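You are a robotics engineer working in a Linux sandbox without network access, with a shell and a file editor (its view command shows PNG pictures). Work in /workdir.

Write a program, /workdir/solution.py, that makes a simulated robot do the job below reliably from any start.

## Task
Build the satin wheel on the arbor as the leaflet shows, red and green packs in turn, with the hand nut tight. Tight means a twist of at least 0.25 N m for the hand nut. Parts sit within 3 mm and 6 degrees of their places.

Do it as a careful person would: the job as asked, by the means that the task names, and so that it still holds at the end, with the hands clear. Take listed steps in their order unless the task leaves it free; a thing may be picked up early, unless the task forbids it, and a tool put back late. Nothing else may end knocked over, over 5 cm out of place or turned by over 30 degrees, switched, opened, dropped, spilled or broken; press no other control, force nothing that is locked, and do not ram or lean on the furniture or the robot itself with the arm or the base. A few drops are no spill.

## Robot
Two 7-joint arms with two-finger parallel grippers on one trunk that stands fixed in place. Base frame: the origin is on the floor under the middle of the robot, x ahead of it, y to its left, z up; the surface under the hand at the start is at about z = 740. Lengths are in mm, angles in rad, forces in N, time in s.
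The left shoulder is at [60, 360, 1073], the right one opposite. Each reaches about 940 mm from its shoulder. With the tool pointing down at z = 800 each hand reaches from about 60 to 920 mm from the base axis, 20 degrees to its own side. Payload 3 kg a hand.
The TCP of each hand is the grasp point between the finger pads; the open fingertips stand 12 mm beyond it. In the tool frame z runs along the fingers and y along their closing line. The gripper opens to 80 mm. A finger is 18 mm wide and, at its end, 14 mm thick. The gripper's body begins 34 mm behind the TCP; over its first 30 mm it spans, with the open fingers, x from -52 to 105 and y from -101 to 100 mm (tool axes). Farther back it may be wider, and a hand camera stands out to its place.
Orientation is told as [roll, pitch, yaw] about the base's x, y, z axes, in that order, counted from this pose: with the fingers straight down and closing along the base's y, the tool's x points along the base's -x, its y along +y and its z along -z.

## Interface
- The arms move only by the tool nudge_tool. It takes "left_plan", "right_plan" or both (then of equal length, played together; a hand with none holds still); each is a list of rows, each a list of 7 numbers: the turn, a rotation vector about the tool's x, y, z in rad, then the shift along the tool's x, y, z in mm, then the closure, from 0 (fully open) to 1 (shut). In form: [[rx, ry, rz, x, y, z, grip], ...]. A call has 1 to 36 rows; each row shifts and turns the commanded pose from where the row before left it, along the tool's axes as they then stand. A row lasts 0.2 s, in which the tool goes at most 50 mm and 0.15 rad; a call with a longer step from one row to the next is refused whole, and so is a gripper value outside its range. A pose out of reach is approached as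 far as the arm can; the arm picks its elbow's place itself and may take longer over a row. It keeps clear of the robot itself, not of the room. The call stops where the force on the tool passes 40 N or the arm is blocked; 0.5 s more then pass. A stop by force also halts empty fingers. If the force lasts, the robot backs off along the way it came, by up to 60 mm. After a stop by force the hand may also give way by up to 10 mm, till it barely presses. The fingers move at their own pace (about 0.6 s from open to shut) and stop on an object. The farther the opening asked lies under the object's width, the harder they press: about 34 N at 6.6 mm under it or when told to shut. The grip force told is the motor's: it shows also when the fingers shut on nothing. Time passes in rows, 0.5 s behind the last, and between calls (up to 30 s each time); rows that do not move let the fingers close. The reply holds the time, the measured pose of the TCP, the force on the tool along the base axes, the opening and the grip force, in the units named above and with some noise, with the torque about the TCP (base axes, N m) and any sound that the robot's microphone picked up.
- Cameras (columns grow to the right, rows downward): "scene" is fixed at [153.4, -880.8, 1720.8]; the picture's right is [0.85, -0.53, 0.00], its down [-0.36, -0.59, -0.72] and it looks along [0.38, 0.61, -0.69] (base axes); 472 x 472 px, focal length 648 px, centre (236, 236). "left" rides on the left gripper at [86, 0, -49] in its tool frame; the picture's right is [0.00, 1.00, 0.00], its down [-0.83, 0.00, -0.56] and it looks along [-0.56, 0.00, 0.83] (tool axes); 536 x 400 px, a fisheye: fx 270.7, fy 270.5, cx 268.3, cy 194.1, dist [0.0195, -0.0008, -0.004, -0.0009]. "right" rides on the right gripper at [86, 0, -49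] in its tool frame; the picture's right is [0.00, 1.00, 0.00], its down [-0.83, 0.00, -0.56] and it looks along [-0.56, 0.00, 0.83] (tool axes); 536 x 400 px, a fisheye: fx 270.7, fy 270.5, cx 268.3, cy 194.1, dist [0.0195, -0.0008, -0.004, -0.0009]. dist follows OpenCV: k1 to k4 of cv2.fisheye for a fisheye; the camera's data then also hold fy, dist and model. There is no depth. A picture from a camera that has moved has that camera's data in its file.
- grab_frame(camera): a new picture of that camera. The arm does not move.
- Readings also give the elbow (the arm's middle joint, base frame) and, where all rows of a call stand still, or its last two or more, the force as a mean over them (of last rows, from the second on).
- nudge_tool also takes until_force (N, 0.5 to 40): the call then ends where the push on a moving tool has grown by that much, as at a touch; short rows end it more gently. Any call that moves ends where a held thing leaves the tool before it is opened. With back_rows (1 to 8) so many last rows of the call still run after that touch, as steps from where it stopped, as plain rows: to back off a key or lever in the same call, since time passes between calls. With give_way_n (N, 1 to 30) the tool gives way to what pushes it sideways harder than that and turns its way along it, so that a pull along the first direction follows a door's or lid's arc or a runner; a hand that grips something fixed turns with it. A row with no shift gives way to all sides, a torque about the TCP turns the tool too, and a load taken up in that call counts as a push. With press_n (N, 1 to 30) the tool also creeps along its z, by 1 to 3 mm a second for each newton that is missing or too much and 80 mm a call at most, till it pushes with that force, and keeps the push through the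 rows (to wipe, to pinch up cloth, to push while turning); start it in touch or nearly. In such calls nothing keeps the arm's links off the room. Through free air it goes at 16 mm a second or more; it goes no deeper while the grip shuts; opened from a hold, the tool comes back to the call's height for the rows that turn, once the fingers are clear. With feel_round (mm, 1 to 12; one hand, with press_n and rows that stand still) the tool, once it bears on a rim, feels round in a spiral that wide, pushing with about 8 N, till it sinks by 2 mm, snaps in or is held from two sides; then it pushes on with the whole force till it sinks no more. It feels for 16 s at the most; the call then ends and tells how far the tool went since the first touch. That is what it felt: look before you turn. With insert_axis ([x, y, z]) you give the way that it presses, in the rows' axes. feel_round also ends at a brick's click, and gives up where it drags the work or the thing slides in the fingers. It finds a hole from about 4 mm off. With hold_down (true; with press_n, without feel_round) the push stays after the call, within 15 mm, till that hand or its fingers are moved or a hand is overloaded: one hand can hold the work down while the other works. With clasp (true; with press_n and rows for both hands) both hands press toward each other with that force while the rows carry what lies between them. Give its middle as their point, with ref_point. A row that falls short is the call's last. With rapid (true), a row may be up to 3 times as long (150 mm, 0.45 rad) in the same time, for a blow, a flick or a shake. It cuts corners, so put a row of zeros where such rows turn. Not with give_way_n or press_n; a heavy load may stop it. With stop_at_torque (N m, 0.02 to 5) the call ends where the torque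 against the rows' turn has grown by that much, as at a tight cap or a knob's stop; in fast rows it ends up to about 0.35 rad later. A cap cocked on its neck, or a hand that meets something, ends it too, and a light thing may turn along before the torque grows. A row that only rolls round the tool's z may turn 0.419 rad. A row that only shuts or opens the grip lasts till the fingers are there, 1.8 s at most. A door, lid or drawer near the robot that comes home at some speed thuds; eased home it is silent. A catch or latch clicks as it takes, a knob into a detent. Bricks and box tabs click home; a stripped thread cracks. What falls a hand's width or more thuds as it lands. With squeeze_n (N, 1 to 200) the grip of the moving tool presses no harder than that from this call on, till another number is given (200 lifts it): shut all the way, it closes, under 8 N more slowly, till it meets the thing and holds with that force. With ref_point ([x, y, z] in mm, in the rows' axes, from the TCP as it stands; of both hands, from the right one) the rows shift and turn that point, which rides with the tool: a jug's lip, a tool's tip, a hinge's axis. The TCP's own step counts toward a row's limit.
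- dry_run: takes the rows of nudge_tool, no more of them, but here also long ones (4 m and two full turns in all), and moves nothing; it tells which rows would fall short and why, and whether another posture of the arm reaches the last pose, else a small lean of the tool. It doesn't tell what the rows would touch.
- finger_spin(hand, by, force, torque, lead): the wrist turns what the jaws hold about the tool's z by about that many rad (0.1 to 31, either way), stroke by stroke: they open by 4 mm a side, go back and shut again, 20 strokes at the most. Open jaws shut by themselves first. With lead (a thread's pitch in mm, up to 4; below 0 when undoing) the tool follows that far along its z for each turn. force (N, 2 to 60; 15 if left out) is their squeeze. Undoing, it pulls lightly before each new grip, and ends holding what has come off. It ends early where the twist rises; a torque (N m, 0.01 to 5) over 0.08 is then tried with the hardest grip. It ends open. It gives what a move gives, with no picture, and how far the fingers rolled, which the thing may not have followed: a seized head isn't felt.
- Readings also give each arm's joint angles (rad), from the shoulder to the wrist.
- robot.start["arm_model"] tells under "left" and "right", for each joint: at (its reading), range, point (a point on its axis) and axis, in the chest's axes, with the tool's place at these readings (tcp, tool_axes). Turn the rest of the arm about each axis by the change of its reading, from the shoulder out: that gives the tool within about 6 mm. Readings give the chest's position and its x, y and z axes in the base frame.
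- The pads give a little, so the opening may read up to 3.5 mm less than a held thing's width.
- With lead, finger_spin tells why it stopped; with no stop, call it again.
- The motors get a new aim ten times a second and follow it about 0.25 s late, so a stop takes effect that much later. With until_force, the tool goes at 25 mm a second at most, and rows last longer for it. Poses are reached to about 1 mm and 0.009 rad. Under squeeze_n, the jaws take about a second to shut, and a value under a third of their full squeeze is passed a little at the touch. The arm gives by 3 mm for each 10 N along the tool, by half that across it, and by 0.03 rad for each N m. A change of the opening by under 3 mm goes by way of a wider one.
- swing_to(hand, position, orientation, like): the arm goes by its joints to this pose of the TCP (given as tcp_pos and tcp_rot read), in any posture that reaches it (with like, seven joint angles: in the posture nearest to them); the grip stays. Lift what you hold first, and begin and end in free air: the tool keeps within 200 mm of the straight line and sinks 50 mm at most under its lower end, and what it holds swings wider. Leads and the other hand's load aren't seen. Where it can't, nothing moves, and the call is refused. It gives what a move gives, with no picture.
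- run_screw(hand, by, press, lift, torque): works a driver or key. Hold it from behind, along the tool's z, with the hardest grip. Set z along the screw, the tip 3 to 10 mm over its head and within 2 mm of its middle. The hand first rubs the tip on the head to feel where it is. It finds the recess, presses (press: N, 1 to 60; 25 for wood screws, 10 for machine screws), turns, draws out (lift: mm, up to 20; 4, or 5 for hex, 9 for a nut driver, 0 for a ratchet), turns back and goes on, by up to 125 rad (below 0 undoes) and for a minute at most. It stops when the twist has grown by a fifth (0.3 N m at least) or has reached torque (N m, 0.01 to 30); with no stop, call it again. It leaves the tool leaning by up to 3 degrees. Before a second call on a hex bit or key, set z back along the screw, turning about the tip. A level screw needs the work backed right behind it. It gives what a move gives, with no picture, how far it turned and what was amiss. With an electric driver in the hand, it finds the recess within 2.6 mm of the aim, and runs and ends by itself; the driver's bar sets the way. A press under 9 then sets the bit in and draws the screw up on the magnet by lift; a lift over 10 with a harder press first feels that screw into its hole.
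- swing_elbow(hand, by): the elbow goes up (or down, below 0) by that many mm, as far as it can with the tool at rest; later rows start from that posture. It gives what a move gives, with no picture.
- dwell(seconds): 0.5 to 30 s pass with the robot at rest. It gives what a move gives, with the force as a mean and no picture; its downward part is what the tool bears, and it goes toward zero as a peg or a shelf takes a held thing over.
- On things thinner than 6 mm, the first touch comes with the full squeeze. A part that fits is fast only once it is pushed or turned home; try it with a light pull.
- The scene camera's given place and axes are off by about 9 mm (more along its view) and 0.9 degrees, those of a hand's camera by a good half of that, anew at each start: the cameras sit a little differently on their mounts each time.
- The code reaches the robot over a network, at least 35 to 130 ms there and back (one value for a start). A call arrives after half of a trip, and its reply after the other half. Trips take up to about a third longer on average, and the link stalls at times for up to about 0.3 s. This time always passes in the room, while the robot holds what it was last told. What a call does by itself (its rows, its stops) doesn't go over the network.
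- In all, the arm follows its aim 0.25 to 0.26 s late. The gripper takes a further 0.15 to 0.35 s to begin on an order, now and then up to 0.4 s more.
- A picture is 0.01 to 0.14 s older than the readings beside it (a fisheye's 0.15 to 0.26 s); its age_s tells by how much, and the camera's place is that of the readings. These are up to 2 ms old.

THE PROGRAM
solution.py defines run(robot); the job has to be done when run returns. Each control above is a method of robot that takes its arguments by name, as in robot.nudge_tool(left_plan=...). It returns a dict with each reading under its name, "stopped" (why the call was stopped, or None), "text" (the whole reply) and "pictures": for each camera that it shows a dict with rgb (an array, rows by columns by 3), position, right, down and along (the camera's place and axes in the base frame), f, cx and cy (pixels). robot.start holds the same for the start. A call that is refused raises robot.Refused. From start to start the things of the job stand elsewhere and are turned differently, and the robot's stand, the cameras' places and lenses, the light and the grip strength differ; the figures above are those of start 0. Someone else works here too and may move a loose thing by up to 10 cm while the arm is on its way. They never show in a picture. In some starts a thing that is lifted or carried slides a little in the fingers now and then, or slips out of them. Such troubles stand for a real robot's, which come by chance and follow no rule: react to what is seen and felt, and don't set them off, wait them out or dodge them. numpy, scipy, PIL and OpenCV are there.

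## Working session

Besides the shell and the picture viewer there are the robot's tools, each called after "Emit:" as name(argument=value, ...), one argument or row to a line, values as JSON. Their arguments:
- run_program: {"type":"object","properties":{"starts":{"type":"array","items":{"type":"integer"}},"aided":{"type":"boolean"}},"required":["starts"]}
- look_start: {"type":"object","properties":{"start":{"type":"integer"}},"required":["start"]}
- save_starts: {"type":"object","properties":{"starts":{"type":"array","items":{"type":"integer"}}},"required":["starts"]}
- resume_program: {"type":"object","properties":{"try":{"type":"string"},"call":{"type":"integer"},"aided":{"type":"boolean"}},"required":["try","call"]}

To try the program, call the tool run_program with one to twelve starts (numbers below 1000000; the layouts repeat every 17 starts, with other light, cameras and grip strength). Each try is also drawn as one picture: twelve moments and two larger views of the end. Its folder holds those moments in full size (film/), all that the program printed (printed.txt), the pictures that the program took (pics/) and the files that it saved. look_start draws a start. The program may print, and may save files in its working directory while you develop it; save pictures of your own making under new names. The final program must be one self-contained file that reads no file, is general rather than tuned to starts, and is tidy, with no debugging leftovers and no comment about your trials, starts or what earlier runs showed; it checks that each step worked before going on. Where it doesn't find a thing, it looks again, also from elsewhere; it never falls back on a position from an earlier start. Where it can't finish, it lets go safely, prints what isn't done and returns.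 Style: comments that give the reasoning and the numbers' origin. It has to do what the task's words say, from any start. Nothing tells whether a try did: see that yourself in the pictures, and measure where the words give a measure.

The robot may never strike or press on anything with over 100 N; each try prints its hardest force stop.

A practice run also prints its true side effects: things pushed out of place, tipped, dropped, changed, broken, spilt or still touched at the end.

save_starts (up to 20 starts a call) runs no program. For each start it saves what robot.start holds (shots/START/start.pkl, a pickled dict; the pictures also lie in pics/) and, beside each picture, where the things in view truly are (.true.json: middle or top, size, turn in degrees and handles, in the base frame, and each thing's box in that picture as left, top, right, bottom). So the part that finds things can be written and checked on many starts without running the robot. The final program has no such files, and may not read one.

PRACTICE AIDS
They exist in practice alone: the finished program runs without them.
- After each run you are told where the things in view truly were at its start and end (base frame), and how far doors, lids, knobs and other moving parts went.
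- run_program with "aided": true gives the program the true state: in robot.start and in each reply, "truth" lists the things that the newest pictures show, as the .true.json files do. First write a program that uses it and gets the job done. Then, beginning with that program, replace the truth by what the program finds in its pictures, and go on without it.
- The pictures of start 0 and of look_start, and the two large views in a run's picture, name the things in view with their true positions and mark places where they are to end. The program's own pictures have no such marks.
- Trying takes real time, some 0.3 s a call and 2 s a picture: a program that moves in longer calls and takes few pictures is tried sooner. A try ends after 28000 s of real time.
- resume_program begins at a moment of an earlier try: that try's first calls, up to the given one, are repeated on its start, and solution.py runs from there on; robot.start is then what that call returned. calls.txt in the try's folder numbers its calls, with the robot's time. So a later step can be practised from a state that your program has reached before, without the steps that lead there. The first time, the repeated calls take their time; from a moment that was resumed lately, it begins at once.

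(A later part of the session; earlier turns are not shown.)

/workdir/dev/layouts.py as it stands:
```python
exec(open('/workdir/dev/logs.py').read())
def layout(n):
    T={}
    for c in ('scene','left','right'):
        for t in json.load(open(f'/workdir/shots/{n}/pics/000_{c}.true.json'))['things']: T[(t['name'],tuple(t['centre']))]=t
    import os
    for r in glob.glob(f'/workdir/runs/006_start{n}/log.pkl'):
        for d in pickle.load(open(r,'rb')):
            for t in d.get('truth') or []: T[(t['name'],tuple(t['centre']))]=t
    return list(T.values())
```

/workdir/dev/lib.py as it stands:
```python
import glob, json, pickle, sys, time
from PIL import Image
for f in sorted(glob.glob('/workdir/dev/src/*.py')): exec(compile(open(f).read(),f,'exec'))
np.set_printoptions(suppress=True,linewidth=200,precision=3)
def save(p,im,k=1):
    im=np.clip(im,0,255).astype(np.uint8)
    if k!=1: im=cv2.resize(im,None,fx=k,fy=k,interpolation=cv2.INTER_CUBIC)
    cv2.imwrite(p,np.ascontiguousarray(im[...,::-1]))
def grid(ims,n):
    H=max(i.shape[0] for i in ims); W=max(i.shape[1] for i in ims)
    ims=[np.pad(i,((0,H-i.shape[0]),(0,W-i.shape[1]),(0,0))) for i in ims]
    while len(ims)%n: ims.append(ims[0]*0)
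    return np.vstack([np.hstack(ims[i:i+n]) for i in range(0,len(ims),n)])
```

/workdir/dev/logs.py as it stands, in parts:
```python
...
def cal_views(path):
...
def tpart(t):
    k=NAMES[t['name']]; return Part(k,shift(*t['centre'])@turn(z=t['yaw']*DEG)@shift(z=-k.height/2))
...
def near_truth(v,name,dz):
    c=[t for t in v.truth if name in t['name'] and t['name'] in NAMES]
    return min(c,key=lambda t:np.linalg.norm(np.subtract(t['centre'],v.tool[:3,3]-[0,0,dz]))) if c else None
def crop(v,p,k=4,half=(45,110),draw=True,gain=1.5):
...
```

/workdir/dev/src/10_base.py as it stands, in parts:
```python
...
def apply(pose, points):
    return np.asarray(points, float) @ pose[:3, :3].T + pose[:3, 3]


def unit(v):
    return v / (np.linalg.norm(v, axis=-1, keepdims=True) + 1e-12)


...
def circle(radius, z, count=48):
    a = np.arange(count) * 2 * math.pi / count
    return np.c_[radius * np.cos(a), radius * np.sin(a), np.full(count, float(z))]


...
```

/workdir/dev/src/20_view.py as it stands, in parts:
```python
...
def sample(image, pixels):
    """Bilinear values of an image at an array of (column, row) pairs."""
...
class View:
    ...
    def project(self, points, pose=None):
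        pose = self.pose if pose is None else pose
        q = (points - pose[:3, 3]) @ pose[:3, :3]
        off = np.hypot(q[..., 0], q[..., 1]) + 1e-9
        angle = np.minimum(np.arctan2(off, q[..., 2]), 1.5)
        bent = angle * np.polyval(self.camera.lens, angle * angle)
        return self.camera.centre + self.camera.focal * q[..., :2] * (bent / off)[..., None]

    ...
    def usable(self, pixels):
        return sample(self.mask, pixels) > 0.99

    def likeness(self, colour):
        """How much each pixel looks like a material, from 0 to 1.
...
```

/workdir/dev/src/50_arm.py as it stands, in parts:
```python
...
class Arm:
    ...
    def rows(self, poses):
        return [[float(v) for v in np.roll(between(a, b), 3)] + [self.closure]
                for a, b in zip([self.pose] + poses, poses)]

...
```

```bash
cd /workdir && (timeout 550 python3 dev/t15.py 0 1 2 3 4 5 6 7 8 > /tmp/a.txt 2>&1 & timeout 550 python3 dev/t15.py 9 10 11 12 13 14 15 16 > /tmp/b.txt 2>&1; wait); cat /tmp/a.txt /tmp/b.txt
```

```text
0 4s H [reL12>12 t0 w60] flL0 huR0 reR0 reR0 reL0 reL24 grR0 grR0 grR24 [grR0>0 t0 w16] grL0 flL0 brL0 haR0
1 6s H [reL12>12 t0 w16] flL0 huL0 reR0 T90/90 reL0 reL8^ [reL18>18 t0 w16] T90/90 reL0 grR0 grL0 T90/90 grR0^ [grR18>18 t0 w16] T90/90 grR0 flR12 brL12 haL0
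2 5s H [reL0>0 t0 w16] H [haR6>6 t0 w42] flR0 huL0 reR0 reL0 reL0 T-180/-180 reL24^ grR0 grR0 grR12^ [grR24>24 t0 w60] grL0 flL0 brR0 haL0
3 7s H [grR0>0 t0 w60] flL0 huL0 reL0 reL0 reL0 [reL0>0 t0 w16] reR0 grR0 grR0 grR0^ [grR0>0 t0 w16] grL0 flL0 brR12 haR0
4 8s H [haL0>0 t0 w42] H flL0 huL0 reL0 reL0 reR0 T-90/-90 reL12^ grL0 grR0 grR0 T90/90 grR0 flR0 brL0 haL0
5 7s H [grR0>0 t0 w16] flR0 huL0 reL0 reL0 reR0 reL0 grL0 grR0 grL0 grR0 flL0 brL0 haR0
6 7s H [haL0>0 t0 w48] flL0 huR0 reL0 reR0 reL0 reL24 grR0 grR0 grL12 grR12^ flR0 brR0 haR0
7 4s flL0 huL0 reL0 reR0 reL24 [reL0>0 t0 w16] reL0 grR0 grL0 grL12^ grR12^ flR0 brL0 haR0
8 6s H [grR0>0 t0 w16] H [haL0>0 t0 w42] H flR0 huL0 reR0 reL0 reL0 [reL2>12 t0 w16] reR0 grR0 grR0 grR0 [grR0>0 t0 w16] grL0 flR0 brR0 haR0
9 6s flL0 huL0 reR0 reL0 reL0^ [reL0>0 t0 w16] reR0 grL0 grR0 grR24^ [grL24>24 t0 w16] grL0 flR0 brR12 haR0
10 6s flL0 huL0 reL0 reL0 reL12^ [reL0>0 t0 w16] reR0 grL0 grR0 grR0 T-90/-90 grR0 flR0 brR0 haR0
11 6s H [reL0>0 t0 w60] H [grR0>0 t0 w60] H [brR0>0 t0 w32] flL0 huL0 reR0 reR0 reL0 reL0 grR0 grR0 grR0^ [grR0>0 t0 w16] grL0 flR0 brR0 haR0
12 6s H [haR0>0 t0 w42] H flR0 huL0 reL0 reL0 [reL0>0 t0 w16] reR0 [reR24>56 t0 w60] reL0 grR0 grR0 grL15 grR24 flL0 brR0 haR0
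13 6s H [reL0>0 t0 w16] H [grR24>24 t0 w16] H [grR0>0 t0 w16] flL0 huL0 reL0 reL0 reL0 T-90/-90 reL0 grL0 grL0 grR0 [grR30>20 t0 w60] grL0 flL0 brL0 haL0
14 8s H [haR24>24 t0 w42] flL0 huL0 reL0 reR0 reL0 T90/90 reL0 grR0 grL0 grR0 grL24 flR0 brL12 haL0
15 9s H [reL0>0 t0 w16] H flR0 huL0 reL0 reR0 reL0 reL12^ grR0 [grR0>0 t0 w16] grL0 [grR24>24 t0 w60] grL0 [grL24>56 t0 w60] grL0 flL0 brL0 haR0
16 11s H [reL0>0 t0 w16] H [brL0>0 t0 w32] H [haR6>6 t0 w42] flL0 huL0 reL0 reL0 reL0 T-90/-90 reL0 grR0 grR0 grR0 grL24 flL0 brL0 haR0
```

Emit:
run_program(
  starts=[13,14,4,8],
  aided=true,
)

```text
start 13: the program ran to its end; ended at 1052 s after 550 calls; force stops 0; side effects: none; picture: runs/017_start13/film.png
truly, at the start (base frame, mm): wheel flange middle [500.0, 268.0, 745.0], turned 120.0 degrees; wheel flange middle [558.0, -121.0, 745.0], turned 37.0 degrees; slotted hub middle [562.0, 5.0, 760.0], turned 124.0 degrees; red fleece pack middle [639.0, 193.0, 760.0], turned -127.0 degrees; red fleece pack middle [497.0, 454.0, 760.0], turned -94.0 degrees; red fleece pack middle [581.0, 264.0, 760.0], turned -100.0 degrees; red fleece pack middle [776.0, 392.0, 760.0], turned -49.0 degrees; green fleece pack middle [826.0, -4.0, 760.0], turned 14.0 degrees; green fleece pack middle [819.0, -204.0, 760.0], turned -3.0 degrees; green fleece pack middle [733.0, -57.0, 760.0], turned -18.0 degrees; green fleece pack middle [919.0, -267.0, 760.0], turned 122.0 degrees; brass collar middle [822.0, 181.0, 746.0], turned -117.0 degrees; hand nut middle [738.0, 212.0, 753.0], turned 50.0 degrees; pack rack middle [685.0, 390.0, 748.0], turned -90.0 degrees
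truly, at the end (base frame, mm): wheel flange middle [720.0, 80.0, 840.0], turned 123.0 degrees; wheel flange middle [720.0, 80.0, 790.0], turned 102.0 degrees; slotted hub middle [720.0, 80.0, 815.0], turned -134.0 degrees; red fleece pack middle [768.0, 81.0, 814.0], turned 1.0 degrees; red fleece pack middle [721.0, 33.0, 814.0], turned -89.0 degrees; red fleece pack middle [672.0, 80.0, 814.0], turned -179.0 degrees; red fleece pack middle [719.0, 128.0, 814.0], turned 91.0 degrees; green fleece pack middle [754.0, 47.0, 814.0], turned -44.0 degrees; green fleece pack middle [686.0, 114.0, 814.0], turned 136.0 degrees; green fleece pack middle [687.0, 46.0, 814.0], turned -134.0 degrees; green fleece pack middle [753.0, 115.0, 814.0], turned 46.0 degrees; brass collar middle [720.0, 80.0, 851.0], turned -117.0 degrees; hand nut middle [720.0, 80.0, 870.0], turned -4.0 degrees; pack rack middle [685.0, 390.0, 748.0], turned -90.0 degrees
Setback: the red pack is not in the fingers.
Setback: the brass collar is not seen on its seat.
The wheel is built and the hand nut is tight.
cpu 72 calls 550

start 14: the program ran to its end; ended at 824 s after 399 calls; force stops 0; side effects: none; picture: runs/017_start14/film.png
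truly, at the start (base frame, mm): wheel flange middle [598.0, 31.0, 745.0], turned -164.0 degrees; wheel flange middle [702.0, -142.0, 745.0], turned 178.0 degrees; slotted hub middle [496.0, 198.0, 760.0], turned 64.0 degrees; red fleece pack middle [798.0, 224.0, 760.0], turned -165.0 degrees; red fleece pack middle [512.0, 23.0, 760.0], turned -44.0 degrees; red fleece pack middle [780.0, 151.0, 760.0], turned 41.0 degrees; red fleece pack middle [512.0, 111.0, 760.0], turned 48.0 degrees; green fleece pack middle [564.0, -39.0, 760.0], turned 176.0 degrees; green fleece pack middle [785.0, -342.0, 760.0], turned -65.0 degrees; green fleece pack middle [654.0, -80.0, 760.0], turned -172.0 degrees; green fleece pack middle [516.0, -325.0, 760.0], turned 61.0 degrees; brass collar middle [628.0, 123.0, 746.0], turned 162.0 degrees; hand nut middle [840.0, 3.0, 753.0], turned 73.0 degrees; pack rack middle [685.0, -280.0, 748.0], turned -90.0 degrees; pack rack middle [685.0, 340.0, 748.0], turned -90.0 degrees
truly, at the end (base frame, mm): wheel flange middle [720.0, 30.0, 790.0], turned -107.0 degrees; wheel flange middle [720.0, 30.0, 840.0], turned -134.0 degrees; slotted hub middle [720.0, 30.0, 815.0], turned -179.0 degrees; red fleece pack middle [673.0, 29.0, 814.0], turned -179.0 degrees; red fleece pack middle [768.0, 32.0, 814.0], turned 1.0 degrees; red fleece pack middle [721.0, 78.0, 814.0], turned 88.0 degrees; red fleece pack middle [721.0, -17.0, 814.0], turned -89.0 degrees; green fleece pack middle [687.0, -4.0, 814.0], turned -134.0 degrees; green fleece pack middle [755.0, -2.0, 814.0], turned -44.0 degrees; green fleece pack middle [753.0, 65.0, 814.0], turned 46.0 degrees; green fleece pack middle [686.0, 63.0, 814.0], turned 136.0 degrees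; brass collar middle [720.0, 30.0, 851.0], turned 160.0 degrees; hand nut middle [720.0, 30.0, 870.0], turned 180.0 degrees; pack rack middle [685.0, 340.0, 748.0], turned -90.0 degrees
The wheel is built and the hand nut is tight.
cpu 42 calls 399

start 4: the program ran to its end; ended at 1220 s after 660 calls; force stops 0; side effects: none; picture: runs/017_start4/film.png
truly, at the start (base frame, mm): wheel flange middle [613.0, -6.0, 745.0], turned 44.0 degrees; wheel flange middle [781.0, 172.0, 745.0], turned -110.0 degrees; slotted hub middle [482.0, 456.0, 760.0], turned 31.0 degrees; red fleece pack middle [505.0, 112.0, 760.0], turned -2.0 degrees; red fleece pack middle [869.0, 415.0, 760.0], turned 63.0 degrees; red fleece pack middle [748.0, 385.0, 760.0], turned -129.0 degrees; red fleece pack middle [470.0, 249.0, 760.0], turned 112.0 degrees; green fleece pack middle [595.0, -100.0, 768.0], turned 72.0 degrees; green fleece pack middle [762.0, -149.0, 760.0], turned -26.0 degrees; green fleece pack middle [488.0, 41.0, 760.0], turned -99.0 degrees; green fleece pack middle [459.0, -62.0, 760.0], turned 108.0 degrees; brass collar middle [446.0, -173.0, 746.0], turned -89.0 degrees; hand nut middle [675.0, 246.0, 753.0], turned -95.0 degrees; pack rack middle [635.0, 440.0, 748.0], turned -90.0 degrees; pack rack middle [635.0, -180.0, 748.0], turned -90.0 degrees
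truly, at the end (base frame, mm): wheel flange middle [670.0, 130.0, 790.0], turned 70.0 degrees; wheel flange middle [670.0, 130.0, 840.0], turned -126.0 degrees; slotted hub middle [670.0, 130.0, 815.0], turned 46.0 degrees; red fleece pack middle [622.0, 130.0, 814.0], turned -179.0 degrees; red fleece pack middle [669.0, 178.0, 814.0], turned 91.0 degrees; red fleece pack middle [718.0, 131.0, 814.0], turned 1.0 degrees; red fleece pack middle [671.0, 83.0, 814.0], turned -89.0 degrees; green fleece pack middle [637.0, 96.0, 814.0], turned -134.0 degrees; green fleece pack middle [636.0, 164.0, 814.0], turned 136.0 degrees; green fleece pack middle [703.0, 165.0, 814.0], turned 46.0 degrees; green fleece pack middle [704.0, 97.0, 814.0], turned -44.0 degrees; brass collar middle [670.0, 130.0, 851.0], turned -91.0 degrees; hand nut middle [670.0, 130.0, 870.0], turned -177.0 degrees; pack rack middle [635.0, 440.0, 748.0], turned -90.0 degrees
Setback: the flange is not in the fingers.
Setback: the red pack is not in the fingers.
Setback: the hand nut is not held along the tool's axis.
The wheel is built and the hand nut is tight.
cpu 113 calls 660

start 8: the program ran to its end; ended at 1170 s after 642 calls; force stops 0; side effects: none; picture: runs/017_start8/film.png
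truly, at the start (base frame, mm): wheel flange middle [793.0, -100.0, 745.0], turned -77.0 degrees; wheel flange middle [572.0, -205.0, 745.0], turned -157.0 degrees; slotted hub middle [819.0, 276.0, 760.0], turned 116.0 degrees; red fleece pack middle [553.0, 97.0, 760.0], turned 168.0 degrees; red fleece pack middle [790.0, 155.0, 760.0], turned -147.0 degrees; red fleece pack middle [542.0, 283.0, 767.0], turned 144.0 degrees; red fleece pack middle [695.0, 389.0, 760.0], turned 25.0 degrees; green fleece pack middle [759.0, -381.0, 760.0], turned -11.0 degrees; green fleece pack middle [757.0, -231.0, 760.0], turned 115.0 degrees; green fleece pack middle [668.0, -220.0, 760.0], turned 152.0 degrees; green fleece pack middle [728.0, -496.0, 760.0], turned -161.0 degrees; brass collar middle [456.0, 0.0, 746.0], turned 36.0 degrees; hand nut middle [568.0, -39.0, 753.0], turned -132.0 degrees; pack rack middle [568.0, 238.0, 748.0], turned -124.0 degrees; pack rack middle [635.0, -380.0, 748.0], turned -90.0 degrees
truly, at the end (base frame, mm): wheel flange middle [670.0, -70.0, 840.0], turned -73.0 degrees; wheel flange middle [670.0, -70.0, 790.0], turned -156.0 degrees; slotted hub middle [670.0, -70.0, 815.0], turned -2.0 degrees; red fleece pack middle [671.0, -23.0, 814.0], turned 88.0 degrees; red fleece pack middle [668.0, -118.0, 814.0], turned -92.0 degrees; red fleece pack middle [718.0, -72.0, 814.0], turned -2.0 degrees; red fleece pack middle [622.0, -69.0, 814.0], turned 178.0 degrees; green fleece pack middle [704.0, -37.0, 814.0], turned 43.0 degrees; green fleece pack middle [703.0, -105.0, 814.0], turned -47.0 degrees; green fleece pack middle [637.0, -36.0, 814.0], turned 133.0 degrees; green fleece pack middle [635.0, -104.0, 814.0], turned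 -137.0 degrees; brass collar middle [670.0, -70.0, 851.0], turned -57.0 degrees; hand nut middle [670.0, -70.0, 870.0], turned -16.0 degrees; pack rack middle [635.0, -380.0, 748.0], turned -90.0 degrees; pack rack middle [568.0, 237.0, 748.0], turned -124.0 degrees
Setback: the flange is not where it should be.
Setback: the hand nut is not held along the tool's axis.
Setback: the hub's slots are not seen.
The wheel is built and the hand nut is tight.
cpu 59 calls 642
```

```bash
cd /workdir && for s in 13 4 8; do echo "== $s"; grep -n -E "PLAN|TURN|SETBACK" runs/017_start$s/debug.txt | cut -c1-130 | grep -B1 -A1 SETBACK; done
```

```text
== 13
189:PLAN red pack [581. 265. 759.] left mount [720.  32. 795.] slot 6 w 16.0 32.0 tilt 0 0
198:SETBACK the red pack is not in the fingers ['travel', 'route', 'go', 'play', 'check_grip']
308:PLAN red pack [618. 131. 747.] left restage [570. -60. 740.] slot None w 60.0 76.0 tilt 24 66
--
545:PLAN brass collar [822. 181. 746.] left mount [720.  80. 845.] slot None w 32 48 tilt 0 0
586:SETBACK the brass collar is not seen on its seat ['run', 'build', 'advance', 'carry_out', 'mount']
647:PLAN hand nut [737. 213. 753.] left mount [720.  80. 857.] slot None w 42 58 tilt 0 0
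== 4
259:PLAN flange [781. 172. 745.] left restage [ 450. -300.  740.] slot None w 58 74 tilt 0 0
267:SETBACK the flange is not in the fingers ['_tk', 'take', 'go', 'play', 'check_grip']
688:PLAN flange [780. 172. 745.] left restage [ 450. -300.  740.] slot None w 58 74 tilt 0 0
--
761:PLAN red pack [504. 112. 759.] left mount [670.  82. 795.] slot 6 w 16.0 32.0 tilt 0 0
770:SETBACK the red pack is not in the fingers ['travel', 'route', 'go', 'play', 'check_grip']
877:PLAN red pack [580.  70. 747.] right restage [450. 130. 748.] slot None w 60.0 76.0 tilt 1 0
--
1155:PLAN hand nut [449. 360. 753.] left mount [670. 130. 857.] slot None w 42 58 tilt 0 0
1165:SETBACK the hand nut is not held along the tool's axis ['build', 'advance', 'carry_out', 'mount', 'screw_on']
1272:PLAN hand nut [450.  -1. 753.] left mount [670. 130. 857.] slot None w 42 58 tilt 0 0
== 8
128:PLAN flange [ 794. -100.  745.] right restage [ 450. -120.  740.] slot None w 58 74 tilt 0 0
135:SETBACK the flange is not where it should be ['advance', 'carry_out', '_tk', 'take', 'look_at']
243:PLAN hand nut [568. -39. 753.] left restage [ 450. -120.  740.] slot None w 42 58 tilt 0 0
--
584:PLAN hand nut [ 450. -119.  753.] left mount [670. -70. 857.] slot None w 42 58 tilt 0 0
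596:SETBACK the hand nut is not held along the tool's axis ['build', 'advance', 'carry_out', 'mount', 'screw_on']
646:SETBACK the hub's slots are not seen ['run', 'run', 'build', 'look_again', 'read_wheel']
733:PLAN hand nut [450.  -0. 753.] right mount [670. -70. 857.] slot None w 42 58 tilt 0 0
```

```bash
cd /workdir && S='s/"[a-z]* joints allow[^"]*"//'; sed -n 545,592p runs/017_start13/debug.txt | sed "$S" | cut -c1-220; echo; sed -n 1155,1166p runs/017_start4/debug.txt | sed "$S"| cut -c1-220; echo; sed -n 128,136p runs/017_start8/debug.txt | sed "$S"| cut -c1-220; sed -n 584,597p runs/017_start8/debug.txt | sed "$S"| cut -c1-220;  sed -n 640,647p runs/017_start8/debug.txt | sed "$S"| cut -c1-220
```

```text
PLAN brass collar [822. 181. 746.] left mount [720.  80. 845.] slot None w 32 48 tilt 0 0
449 nudge l 742.0 14 [822.8, 180.9, 814.4] [-0.002, 0.001, -1.822] F [0.1, -0.8, 0.1] w 48.2  []
450 look left
   fit look_at brass collar 0.52 moved [-0.  -0.7  0.  -0.   0.  -0.6] [821.9 180.5 746. ] yaw -0.2 lean 0.0 ERR [-0.1 -0.5  0. ] dyaw 0.0 tilt 0
451 nudge l 745.7 15 [821.1, 180.8, 754.4] [-0.002, 0.002, -1.838] F [0.6, -0.3, 0.3] w 48.2 {'until_force': 10} []
452 nudge l 747.4 1 [821.3, 180.8, 754.5] [0.003, -0.003, -1.839] F [-0.1, -0.1, 0.5] w 30.8  []
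453 nudge l 749.0 5 [821.5, 180.6, 798.8] [-0.002, 0.002, -1.839] F [0.0, 0.2, -1.3] w 30.8  []
455 nudge l 751.7 10 [719.3, 79.4, 901.6] [0.0, 0.002, -1.831] F [-0.2, 0.4, 0.0] w 30.8  []
456 look left
   fit check_load brass collar 0.74 moved [ 0.   0.   0.1  0.1 -0.  -0. ] [719.3  79.4 893.3] yaw 0.1 lean 0.1 ERR [ 0.3 -0.6  0.3] dyaw 0.0 tilt 0
   fit check_load brass collar 0.73 moved [-0.4 -1.8 -2.9  4.3 -1.2 -0. ] [718.8  77.1 890.3] yaw 0.0 lean 4.5 ERR [-0.2 -2.9 -2.7] dyaw 0.0 tilt 0
   fit check_load brass collar 0.73 moved [-1.  -3.9 -2.3 -3.5  1.  -0. ] [718.8  77.4 890.5] yaw 0.0 lean 4.9 ERR [-0.2 -2.6 -2.5] dyaw 0.0 tilt 0
   fit check_load brass collar 0.76 moved [ 0.3  0.7 -3.  12.5 -3.4 -0. ] [718.8  77.1 890.3] yaw 0.0 lean 4.4 ERR [-0.2 -2.9 -2.7] dyaw 0.0 tilt 0
   fit check_load brass collar 0.78 moved [ -1.5  -5.9  -1.4 -11.5   3.2  -0. ] [718.9  77.7 890.7] yaw 0.0 lean 5.2 ERR [-0.1 -2.3 -2.3] dyaw 0.0 tilt 0
   fit check_load brass collar 0.77 moved [ 1.2  4.5  1.3 16.8 -4.8 -0.1] [719.4  79.9 893.7] yaw 0.1 lean 0.3 ERR [ 0.4 -0.1  0.7] dyaw 0.0 tilt 0
   fit check_load brass collar 0.76 moved [-0.5 -2.   1.9  4.4 -1.2 -0. ] [718.7  76.8 890.1] yaw 0.0 lean 4.5 ERR [-0.3 -3.2 -2.9] dyaw 0.0 tilt 0
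   fit check_load brass collar 0.73 moved [-0.8 -3.3  2.6 -3.4  1.  -0. ] [718.8  77.3 890.4] yaw 0.0 lean 5.0 ERR [-0.2 -2.7 -2.6] dyaw 0.0 tilt 0
   fit check_load brass collar 0.71 moved [ 0.  -0.3  1.7 12.5 -3.4 -0. ] [718.7  76.8 890.1] yaw 0.0 lean 4.4 ERR [-0.3 -3.2 -2.9] dyaw 0.0 tilt 0
   fit check_load brass collar 0.73 moved [ -1.3  -5.2   3.2 -12.    3.2  -0. ] [718.8  77.1 890.2] yaw 0.0 lean 4.8 ERR [-0.2 -2.9 -2.8] dyaw 0.0 tilt 0
   fit check_load brass collar 0.74 moved [ 0.5  1.4  1.6 20.8 -5.6 -0. ] [718.7  76.6 889.9] yaw 0.0 lean 4.3 ERR [-0.3 -3.4 -3.1] dyaw 0.0 tilt 0
   fit check_load brass collar 0.71 moved [-0.5 -2.2  6.7  4.3 -1.2 -0. ] [718.7  76.7 889.9] yaw 0.0 lean 4.5 ERR [-0.3 -3.3 -3.1] dyaw 0.0 tilt 0
   fit check_load brass collar 0.19 moved [-0.3 -1.2 -6.7  5.5 -1.4 -0. ] [719.4  79.8 876.4] yaw -0.4 lean 14.3 ERR [  0.4  -0.2 -16.6] dyaw 0.0 tilt 0
   fit check_load brass collar 0.74 moved [-0.2 -1.2  6.4 12.5 -3.4 -0. ] [718.7  76.6 889.8] yaw 0.0 lean 4.4 ERR [-0.3 -3.4 -3.2] dyaw 0.0 tilt 0
   fit check_load brass collar 0.48 moved [-0.6 -1.6  0.4 18.8 -5.   0. ] [718.9  78.3 882.5] yaw -2.8 lean 36.6 ERR [ -0.1  -1.7 -10.5] dyaw 0.0 tilt 0
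   fit check_load brass collar 0.79 moved [ 0.1 -0.   6.3 20.8 -5.6 -0. ] [718.7  76.6 889.8] yaw 0.0 lean 4.4 ERR [-0.3 -3.4 -3.2] dyaw 0.0 tilt 0
458 nudge l 753.1 1 [720.3, 79.9, 901.2] [0.0, 0.002, -1.822] F [-0.1, -0.6, -0.1] w 30.8  []
459 nudge l 755.4 8 [721.1, 80.8, 871.7] [0.0, 0.002, -1.831] F [-0.7, -0.2, -0.9] w 30.8 {'until_force': 8} []
460 nudge l 756.4 2 [720.0, 79.1, 872.8] [0.0, 0.002, -1.831] F [-0.2, 0.3, -1.1] w 30.8  []
461 nudge l 757.4 2 [719.9, 80.9, 872.2] [0.005, -0.005, -1.822] F [0.2, -0.2, -1.1] w 30.8  []
462 nudge l 758.4 2 [720.3, 79.7, 872.2] [0.0, 0.002, -1.831] F [0.1, -0.3, -0.7] w 30.8  []
463 nudge l 760.2 6 [720.4, 80.2, 864.1] [-0.002, 0.002, -1.82] F [-0.7, -0.1, -0.4] w 30.8 {'until_force': 8} []
464 nudge l 761.5 4 [720.3, 79.9, 861.1] [-0.002, 0.002, -1.831] F [0.0, 0.4, -0.1] w 30.8 {'until_force': 10} []
465 nudge l 762.7 1 [720.3, 79.8, 861.1] [-0.002, 0.002, -1.831] F [0.4, 0.1, -0.4] w 38.7  []
466 nudge l 764.3 5 [718.7, 80.2, 914.3] [-0.002, 0.002, -1.829] F [-0.1, 0.2, 0.7] w 38.7  []
467 look left
   fit find_on_arbor brass collar 0.25 moved [-0.1  0.2  1.4 -1.7  0.4 -1.5] [720.1  80.4 852.4] yaw -1.2 lean 1.7 ERR [0.1 0.4 1.4] dyaw 0.0 tilt 0
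   fit find_on_arbor brass collar 0.24 moved [-0.   0.3 -6.7 -1.4  0.3 -1.4] [720.1  80.5 852.3] yaw -1.1 lean 1.5 ERR [0.1 0.5 1.3] dyaw 0.0 tilt 0
   fit find_on_arbor brass collar 0.08 moved [ 0.1 -0.  -4.5 -0.8  0.5 -1.3] [720.3  80.1 862.5] yaw -1.0 lean 1.0 ERR [ 0.3  0.1 11.5] dyaw 0.0 tilt 0
   fit find_on_arbor brass collar 0.05 moved [-0.4  0.2  0.4  0.7 -0.6  1. ] [719.6  80.1 875.4] yaw 1.3 lean 0.9 ERR [-0.4  0.1 24.4] dyaw 0.0 tilt 0
   fit find_on_arbor brass collar 0.03 moved [-0.2 -0.   2.8 -0.8 -0.4 -0.7] [719.9  80.1 885.8] yaw -0.4 lean 0.8 ERR [-0.1  0.1 34.8] dyaw 0.0 tilt 0
   fit find_on_arbor brass collar 0.16 moved [-0.2  0.1 -0.   0.5 -0.2  1.1] [720.   80.1 891. ] yaw 1.4 lean 0.5 ERR [-0.   0.1 40. ] dyaw 0.0 tilt 0
SETBACK the brass collar is not seen on its seat ['run', 'build', 'advance', 'carry_out', 'mount']
469 nudge l 768.0 14 [460.8, 100.7, 1009.7] [0.002, -0.006, -0.702] F [0.4, -0.1, 0.1] w 80.0  []
470 look left
472 nudge l 771.4 13 [660.5, 40.9, 1008.9] [-0.002, -0.002, -1.744] F [0.5, -0.3, -0.4] w 80.0  []
473 look left
475 nudge l 775.6 17 [740.3, 218.9, 1010.0] [0.003, 0.002, -0.173] F [0.4, -0.2, 0.5] w 80.0  []
476 look left

PLAN hand nut [449. 360. 753.] left mount [670. 130. 857.] slot None w 42 58 tilt 0 0
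557 nudge l 906.1 14 [448.2, 359.6, 823.3] [-0.004, 0.0, -1.546] F [0.0, 0.5, 0.0] w 58.3  []
558 look left
   fit look_at hand nut 0.85 moved [ 0.4 -0.1 -0.  -0.  -0.  -0.6] [449.6 360.  753. ] yaw 90.4 lean 0.0 ERR [-0.4 -0.  -0. ] dyaw 0.4 tilt 0
559 nudge l 909.8 15 [449.1, 357.5, 763.4] [0.002, 0.0, -1.569] F [0.2, 0.6, -0.7] w 58.3 {'until_force': 10} []
560 nudge l 911.7 1 [449.1, 357.6, 763.5] [0.002, 0.0, -1.569] F [-0.4, -0.4, 0.2] w 40.9  []
561 nudge l 913.2 5 [449.3, 360.6, 806.2] [0.002, -0.002, -1.56] F [-0.6, -0.2, -1.4] w 40.9  []
563 nudge l 916.7 14 [667.7, 128.1, 909.5] [-0.002, 0.002, -1.565] F [0.0, -0.7, -0.8] w 40.9  []
564 look left
   fit check_load hand nut 0.98 moved [-0.4  0.   0.3 -0.   0.4  0. ] [667.7 130.3 899.4] yaw 90.3 lean 0.3 ERR [-0.3  0.3  0.4] dyaw 0.3 tilt 0
SETBACK the hand nut is not held along the tool's axis ['build', 'advance', 'carry_out', 'mount', 'screw_on']
567 nudge l 920.2 13 [451.7, -0.8, 792.6] [-0.001, 0.002, -1.574] F [-0.4, 0.4, -0.1] w 40.7  []

PLAN flange [ 794. -100.  745.] right restage [ 450. -120.  740.] slot None w 58 74 tilt 0 0
86 nudge l 141.2 32 [463.7, 521.3, 1051.2] [0.005, -0.002, -0.002] F [-0.6, -0.3, 0.1] w 80.0  []
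87 nudge l 142.6 4 [460.5, 519.2, 1050.0] [-0.003, 0.003, -0.001] F [-0.2, 0.2, 0.2] w 80.0  []
89 nudge r 147.8 20 [793.3, -104.7, 814.2] [0.0, -0.002, 0.732] F [-0.3, 0.0, -0.5] w 74.0  []
90 nudge r 149.2 4 [793.7, -99.6, 813.8] [0.0, -0.002, 0.732] F [-0.1, -0.3, 0.6] w 74.0  []
91 look right
   fit look_at flange 0.0 moved [-1.1  0.2 -0.  -0.  -0.   0.7] [792.5 -99.7 745. ] yaw -2.4 lean 0.0 ERR [-3.5 86.3 -0. ] dyaw 0.0 tilt 0
SETBACK the flange is not where it should be ['advance', 'carry_out', '_tk', 'take', 'look_at']
92 nudge r 150.2 1 [793.7, -99.6, 813.8] [0.0, -0.002, 0.732] F [-0.4, -0.3, -0.3] w 74.0  []
PLAN hand nut [ 450. -119.  753.] left mount [670. -70. 857.] slot None w 42 58 tilt 0 0
476 nudge r 759.4 18 [457.2, -517.5, 1048.5] [0.004, -0.004, -0.002] F [-0.2, 0.1, -0.3] w 39.2  []
477 nudge r 760.8 4 [460.1, -520.3, 1049.3] [-0.003, 0.0, -0.002] F [0.8, -0.1, 0.3] w 39.2  []
479 nudge l 766.9 24 [452.3, -121.3, 822.0] [0.0, 0.005, -2.613] F [-0.8, 0.2, 0.6] w 57.5  []
480 look left
   fit look_at hand nut 1.0 moved [-0.2  0.3 -0.   0.  -0.   0.1] [ 449.9 -119.   753. ] yaw 30.2 lean 0.0 ERR [-0.1 -0.  -0. ] dyaw 0.2 tilt 0
481 nudge l 770.7 15 [451.7, -117.7, 761.7] [0.005, -0.004, -2.613] F [-0.6, 0.6, -0.5] w 57.5 {'until_force': 10} []
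482 nudge l 772.4 1 [451.7, -117.7, 761.8] [0.005, -0.004, -2.613] F [0.2, -0.9, -0.2] w 41.5  []
483 nudge l 774.0 5 [450.0, -119.5, 808.3] [-0.007, 0.002, -2.614] F [0.2, 0.6, -0.9] w 41.5  []
485 nudge l 777.3 13 [671.0, -66.9, 908.4] [0.002, -0.002, -2.354] F [0.0, -0.1, -0.6] w 41.5  []
486 look left
   fit check_load hand nut 0.98 moved [ 0.   0.  -0.1  0.  -0.8 -0. ] [669.4 -68.6 899.6] yaw 45.1 lean 0.9 ERR [ 0.4  0.4 -0.4] dyaw 0.1 tilt 0
SETBACK the hand nut is not held along the tool's axis ['build', 'advance', 'carry_out', 'mount', 'screw_on']
489 nudge l 781.0 13 [452.3, 0.4, 794.4] [-0.002, -0.002, -1.571] F [-0.5, -1.2, 0.2] w 41.5  []
550 look right
552 nudge r 862.6 19 [670.6, -69.8, 914.7] [-0.002, -0.002, 2.012] F [-0.3, 0.4, 0.5] w 79.4  []
553 look right
555 nudge r 866.8 17 [651.4, -79.8, 914.4] [0.0, 0.0, -2.695] F [-0.3, 0.4, -0.1] w 79.4  []
556 look right
   fit read_wheel hub 0.73 moved [ 0.3  0.1 -0.  -0.   0.  -1. ] [670.  -70.1 815. ] yaw -2.4 lean 0.0 ERR [ 0.  -0.1 -0. ] dyaw -0.4 tilt 0
SETBACK the hub's slots are not seen ['run', 'run', 'build', 'look_again', 'read_wheel']
558 nudge r 874.1 31 [459.5, -518.7, 1050.7] [-0.002, -0.005, -0.003] F [0.9, 0.0, -0.6] w 79.4  []
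```

```bash
cd /workdir && cat > dev/t32.py <<'E'
exec(open('/workdir/dev/logs.py').read())
V,arms,arbor,_=cal_views('runs/017_start13')
ims=[]
for n,dz in ((450,60),(456,8),(467,60)):
    v=[v for v in V if v.n==n][0]; p=tpart(near_truth(v,'collar',dz))
    ims.append(crop(v,p,4,(70,60),draw=False,gain=1.0))
    c=v.project(p.middle); x0,y0=max(0,int(c[0]-70)),min(max(0,int(c[1]-60)),280)
    L=v.likeness('brass')[y0:y0+120,x0:x0+140]; ims.append(cv2.resize(np.dstack([L*255]*3).astype(np.uint8),None,fx=4,fy=4,interpolation=cv2.INTER_NEAREST))
    print(v.camera.table_colour)
cv2.imwrite('/tmp/c.png',np.vstack([np.hstack(ims[::2]),np.hstack(ims[1::2])])[...,::-1])
E
python3 dev/t32.py
```

```text
[200.    185.575 150.113]
[200.    185.575 150.113]
[200.    185.575 150.113]
```

View /tmp/c.png

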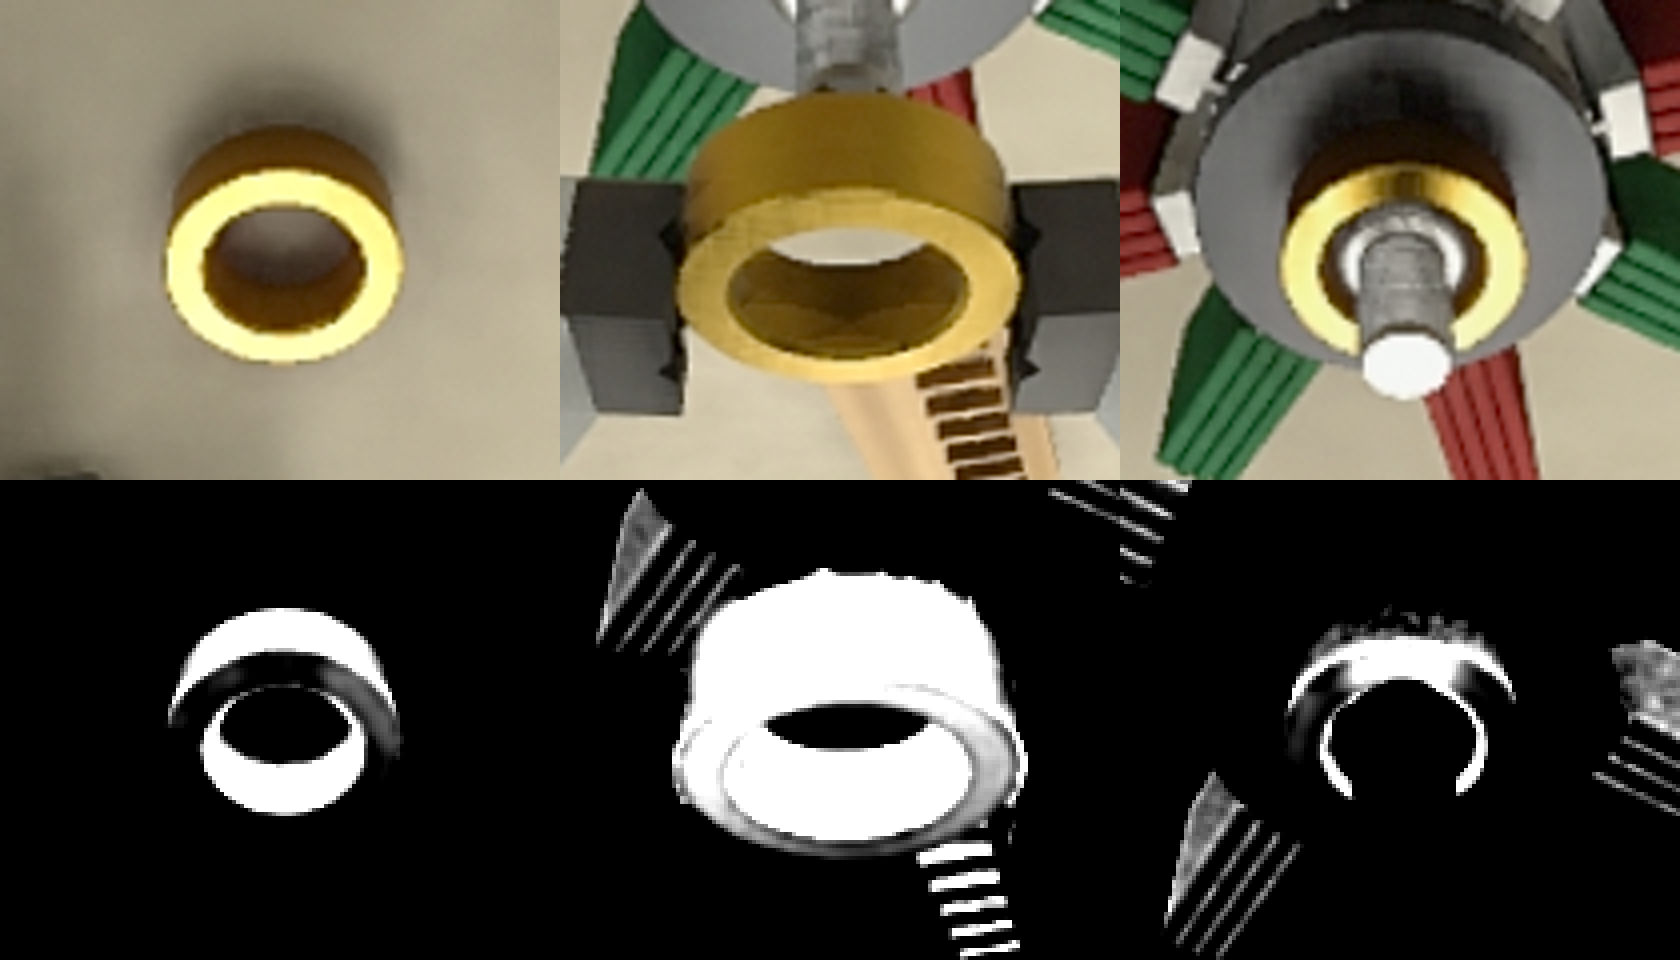

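```bash
cd /workdir && ls runs | tr '\n' ' ' && cat > dev/t33.py <<'E'
exec(open('/workdir/dev/logs.py').read())
import glob
for run in sorted(glob.glob('runs/01[237]_start*')):
    V,arms,arbor,_=cal_views(run); rows=[]
    for v in V:
        t=[t for t in v.truth or [] if t['name']=='brass collar']
        if not t or t[0]['tilt']>3: continue
        p=tpart(t[0]); d=np.linalg.norm(v.eye-p.middle)
        if d>300 or unit(v.eye-p.middle)[2]<0.6: continue
        px=v.project(apply(p.pose,circle(13.3,12,24))); ok=v.usable(px)
        if ok.sum()<12: continue
        c=sample(v.rgb,px[ok]); L=sample(v.likeness('brass'),px[ok])
        lev=np.log((c+4)/(v.camera.table_colour+4))
        rows.append((L.mean(),v.n,np.median(c,axis=0).round(),np.median(lev[:,0]-lev[:,1]).round(2),np.median(lev[:,2]-lev[:,1]).round(2),np.median(lev[:,1]).round(2),v.camera.table_colour.round()))
    rows.sort(key=lambda r:r[0]); print(run,len(rows))
    for r in rows[:2]: print('   ',round(r[0],2),*r[1:])
E
python3 dev/t33.py
```

```text
002_start1 003_start0 004_start0 005_start0 006_start0 006_start1 006_start12 006_start15 006_start2 006_start4 006_start5 006_start8 007_start0 007_start3 008_start0 009_start1 009_start12 009_start13 009_start15 010_start10 010_start5 011_start1 011_start10 011_start12 011_start5 012_start1 012_start12 012_start13 012_start15 013_start12 013_start13 013_start2 013_start5 014_start13 015_start13 016_start0 016_start6 016_start7 016_start9 017_start13 017_start14 017_start4 017_start8 runs/012_start1 27
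    0.0 59 [99. 94. 81.] -0.01 0.02 -0.33 [142. 131. 113.]
    0.0 588 [42. 42. 43.] -0.06 0.1 -1.22 [140. 135. 121.]
runs/012_start12 0
runs/012_start13 12
    0.93 138 [110.  84.  21.] 0.19 -1.0 -0.77 [200. 186. 150.]
    0.95 171 [173. 136.  40.] 0.17 -0.93 -0.3 [200. 186. 150.]
runs/012_start15 26
    0.0 477 [37. 35. 34.] -0.06 0.12 -1.34 [160. 146. 123.]
    0.63 433 [143. 117.  45.] 0.16 -0.69 -0.21 [154. 146. 126.]
runs/013_start12 4
    0.0 386 [32. 30. 28.] -0.03 0.13 -1.43 [150. 137. 116.]
    0.83 369 [138. 101.  24.] 0.21 -1.15 -0.3 [150. 137. 116.]
runs/013_start13 13
    0.89 98 [129.  99.  31.] 0.16 -0.89 -0.41 [170. 150. 121.]
    0.96 199 [126.  96.  25.] 0.18 -0.98 -0.64 [200. 186. 150.]
runs/013_start2 14
    0.0 752 [29. 28. 31.] -0.05 0.13 -1.49 [130. 124. 117.]
    0.65 744 [200. 163.  66.] 0.13 -0.7 0.27 [130. 124. 117.]
runs/013_start5 18
    0.23 161 [72. 63. 53.] 0.01 0.03 -0.46 [112. 101.  88.]
    0.69 242 [111.  81.  23.] 0.21 -0.85 -0.22 [112. 101.  88.]
runs/017_start13 29
    0.0 545 [61. 59. 53.] -0.04 0.11 -1.1 [200. 186. 150.]
    0.07 450 [255. 255. 140.] -0.07 -0.38 0.31 [200. 186. 150.]
runs/017_start14 30
    0.0 395 [39. 39. 41.] -0.06 0.14 -0.96 [118. 109.  98.]
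    0.28 252 [88. 83. 75.] -0.04 0.06 -0.46 [148. 134. 117.]
runs/017_start4 12
    0.0 655 [30. 28. 27.] -0.04 0.12 -1.37 [133. 122. 105.]
    0.75 635 [210. 164.  64.] 0.15 -0.85 0.29 [133. 122. 105.]
runs/017_start8 28
    0.0 637 [39. 36. 36.] -0.03 0.14 -1.18 [140. 125. 107.]
    0.28 502 [248. 201. 109.] 0.06 -0.5 0.35 [159. 141. 121.]
```

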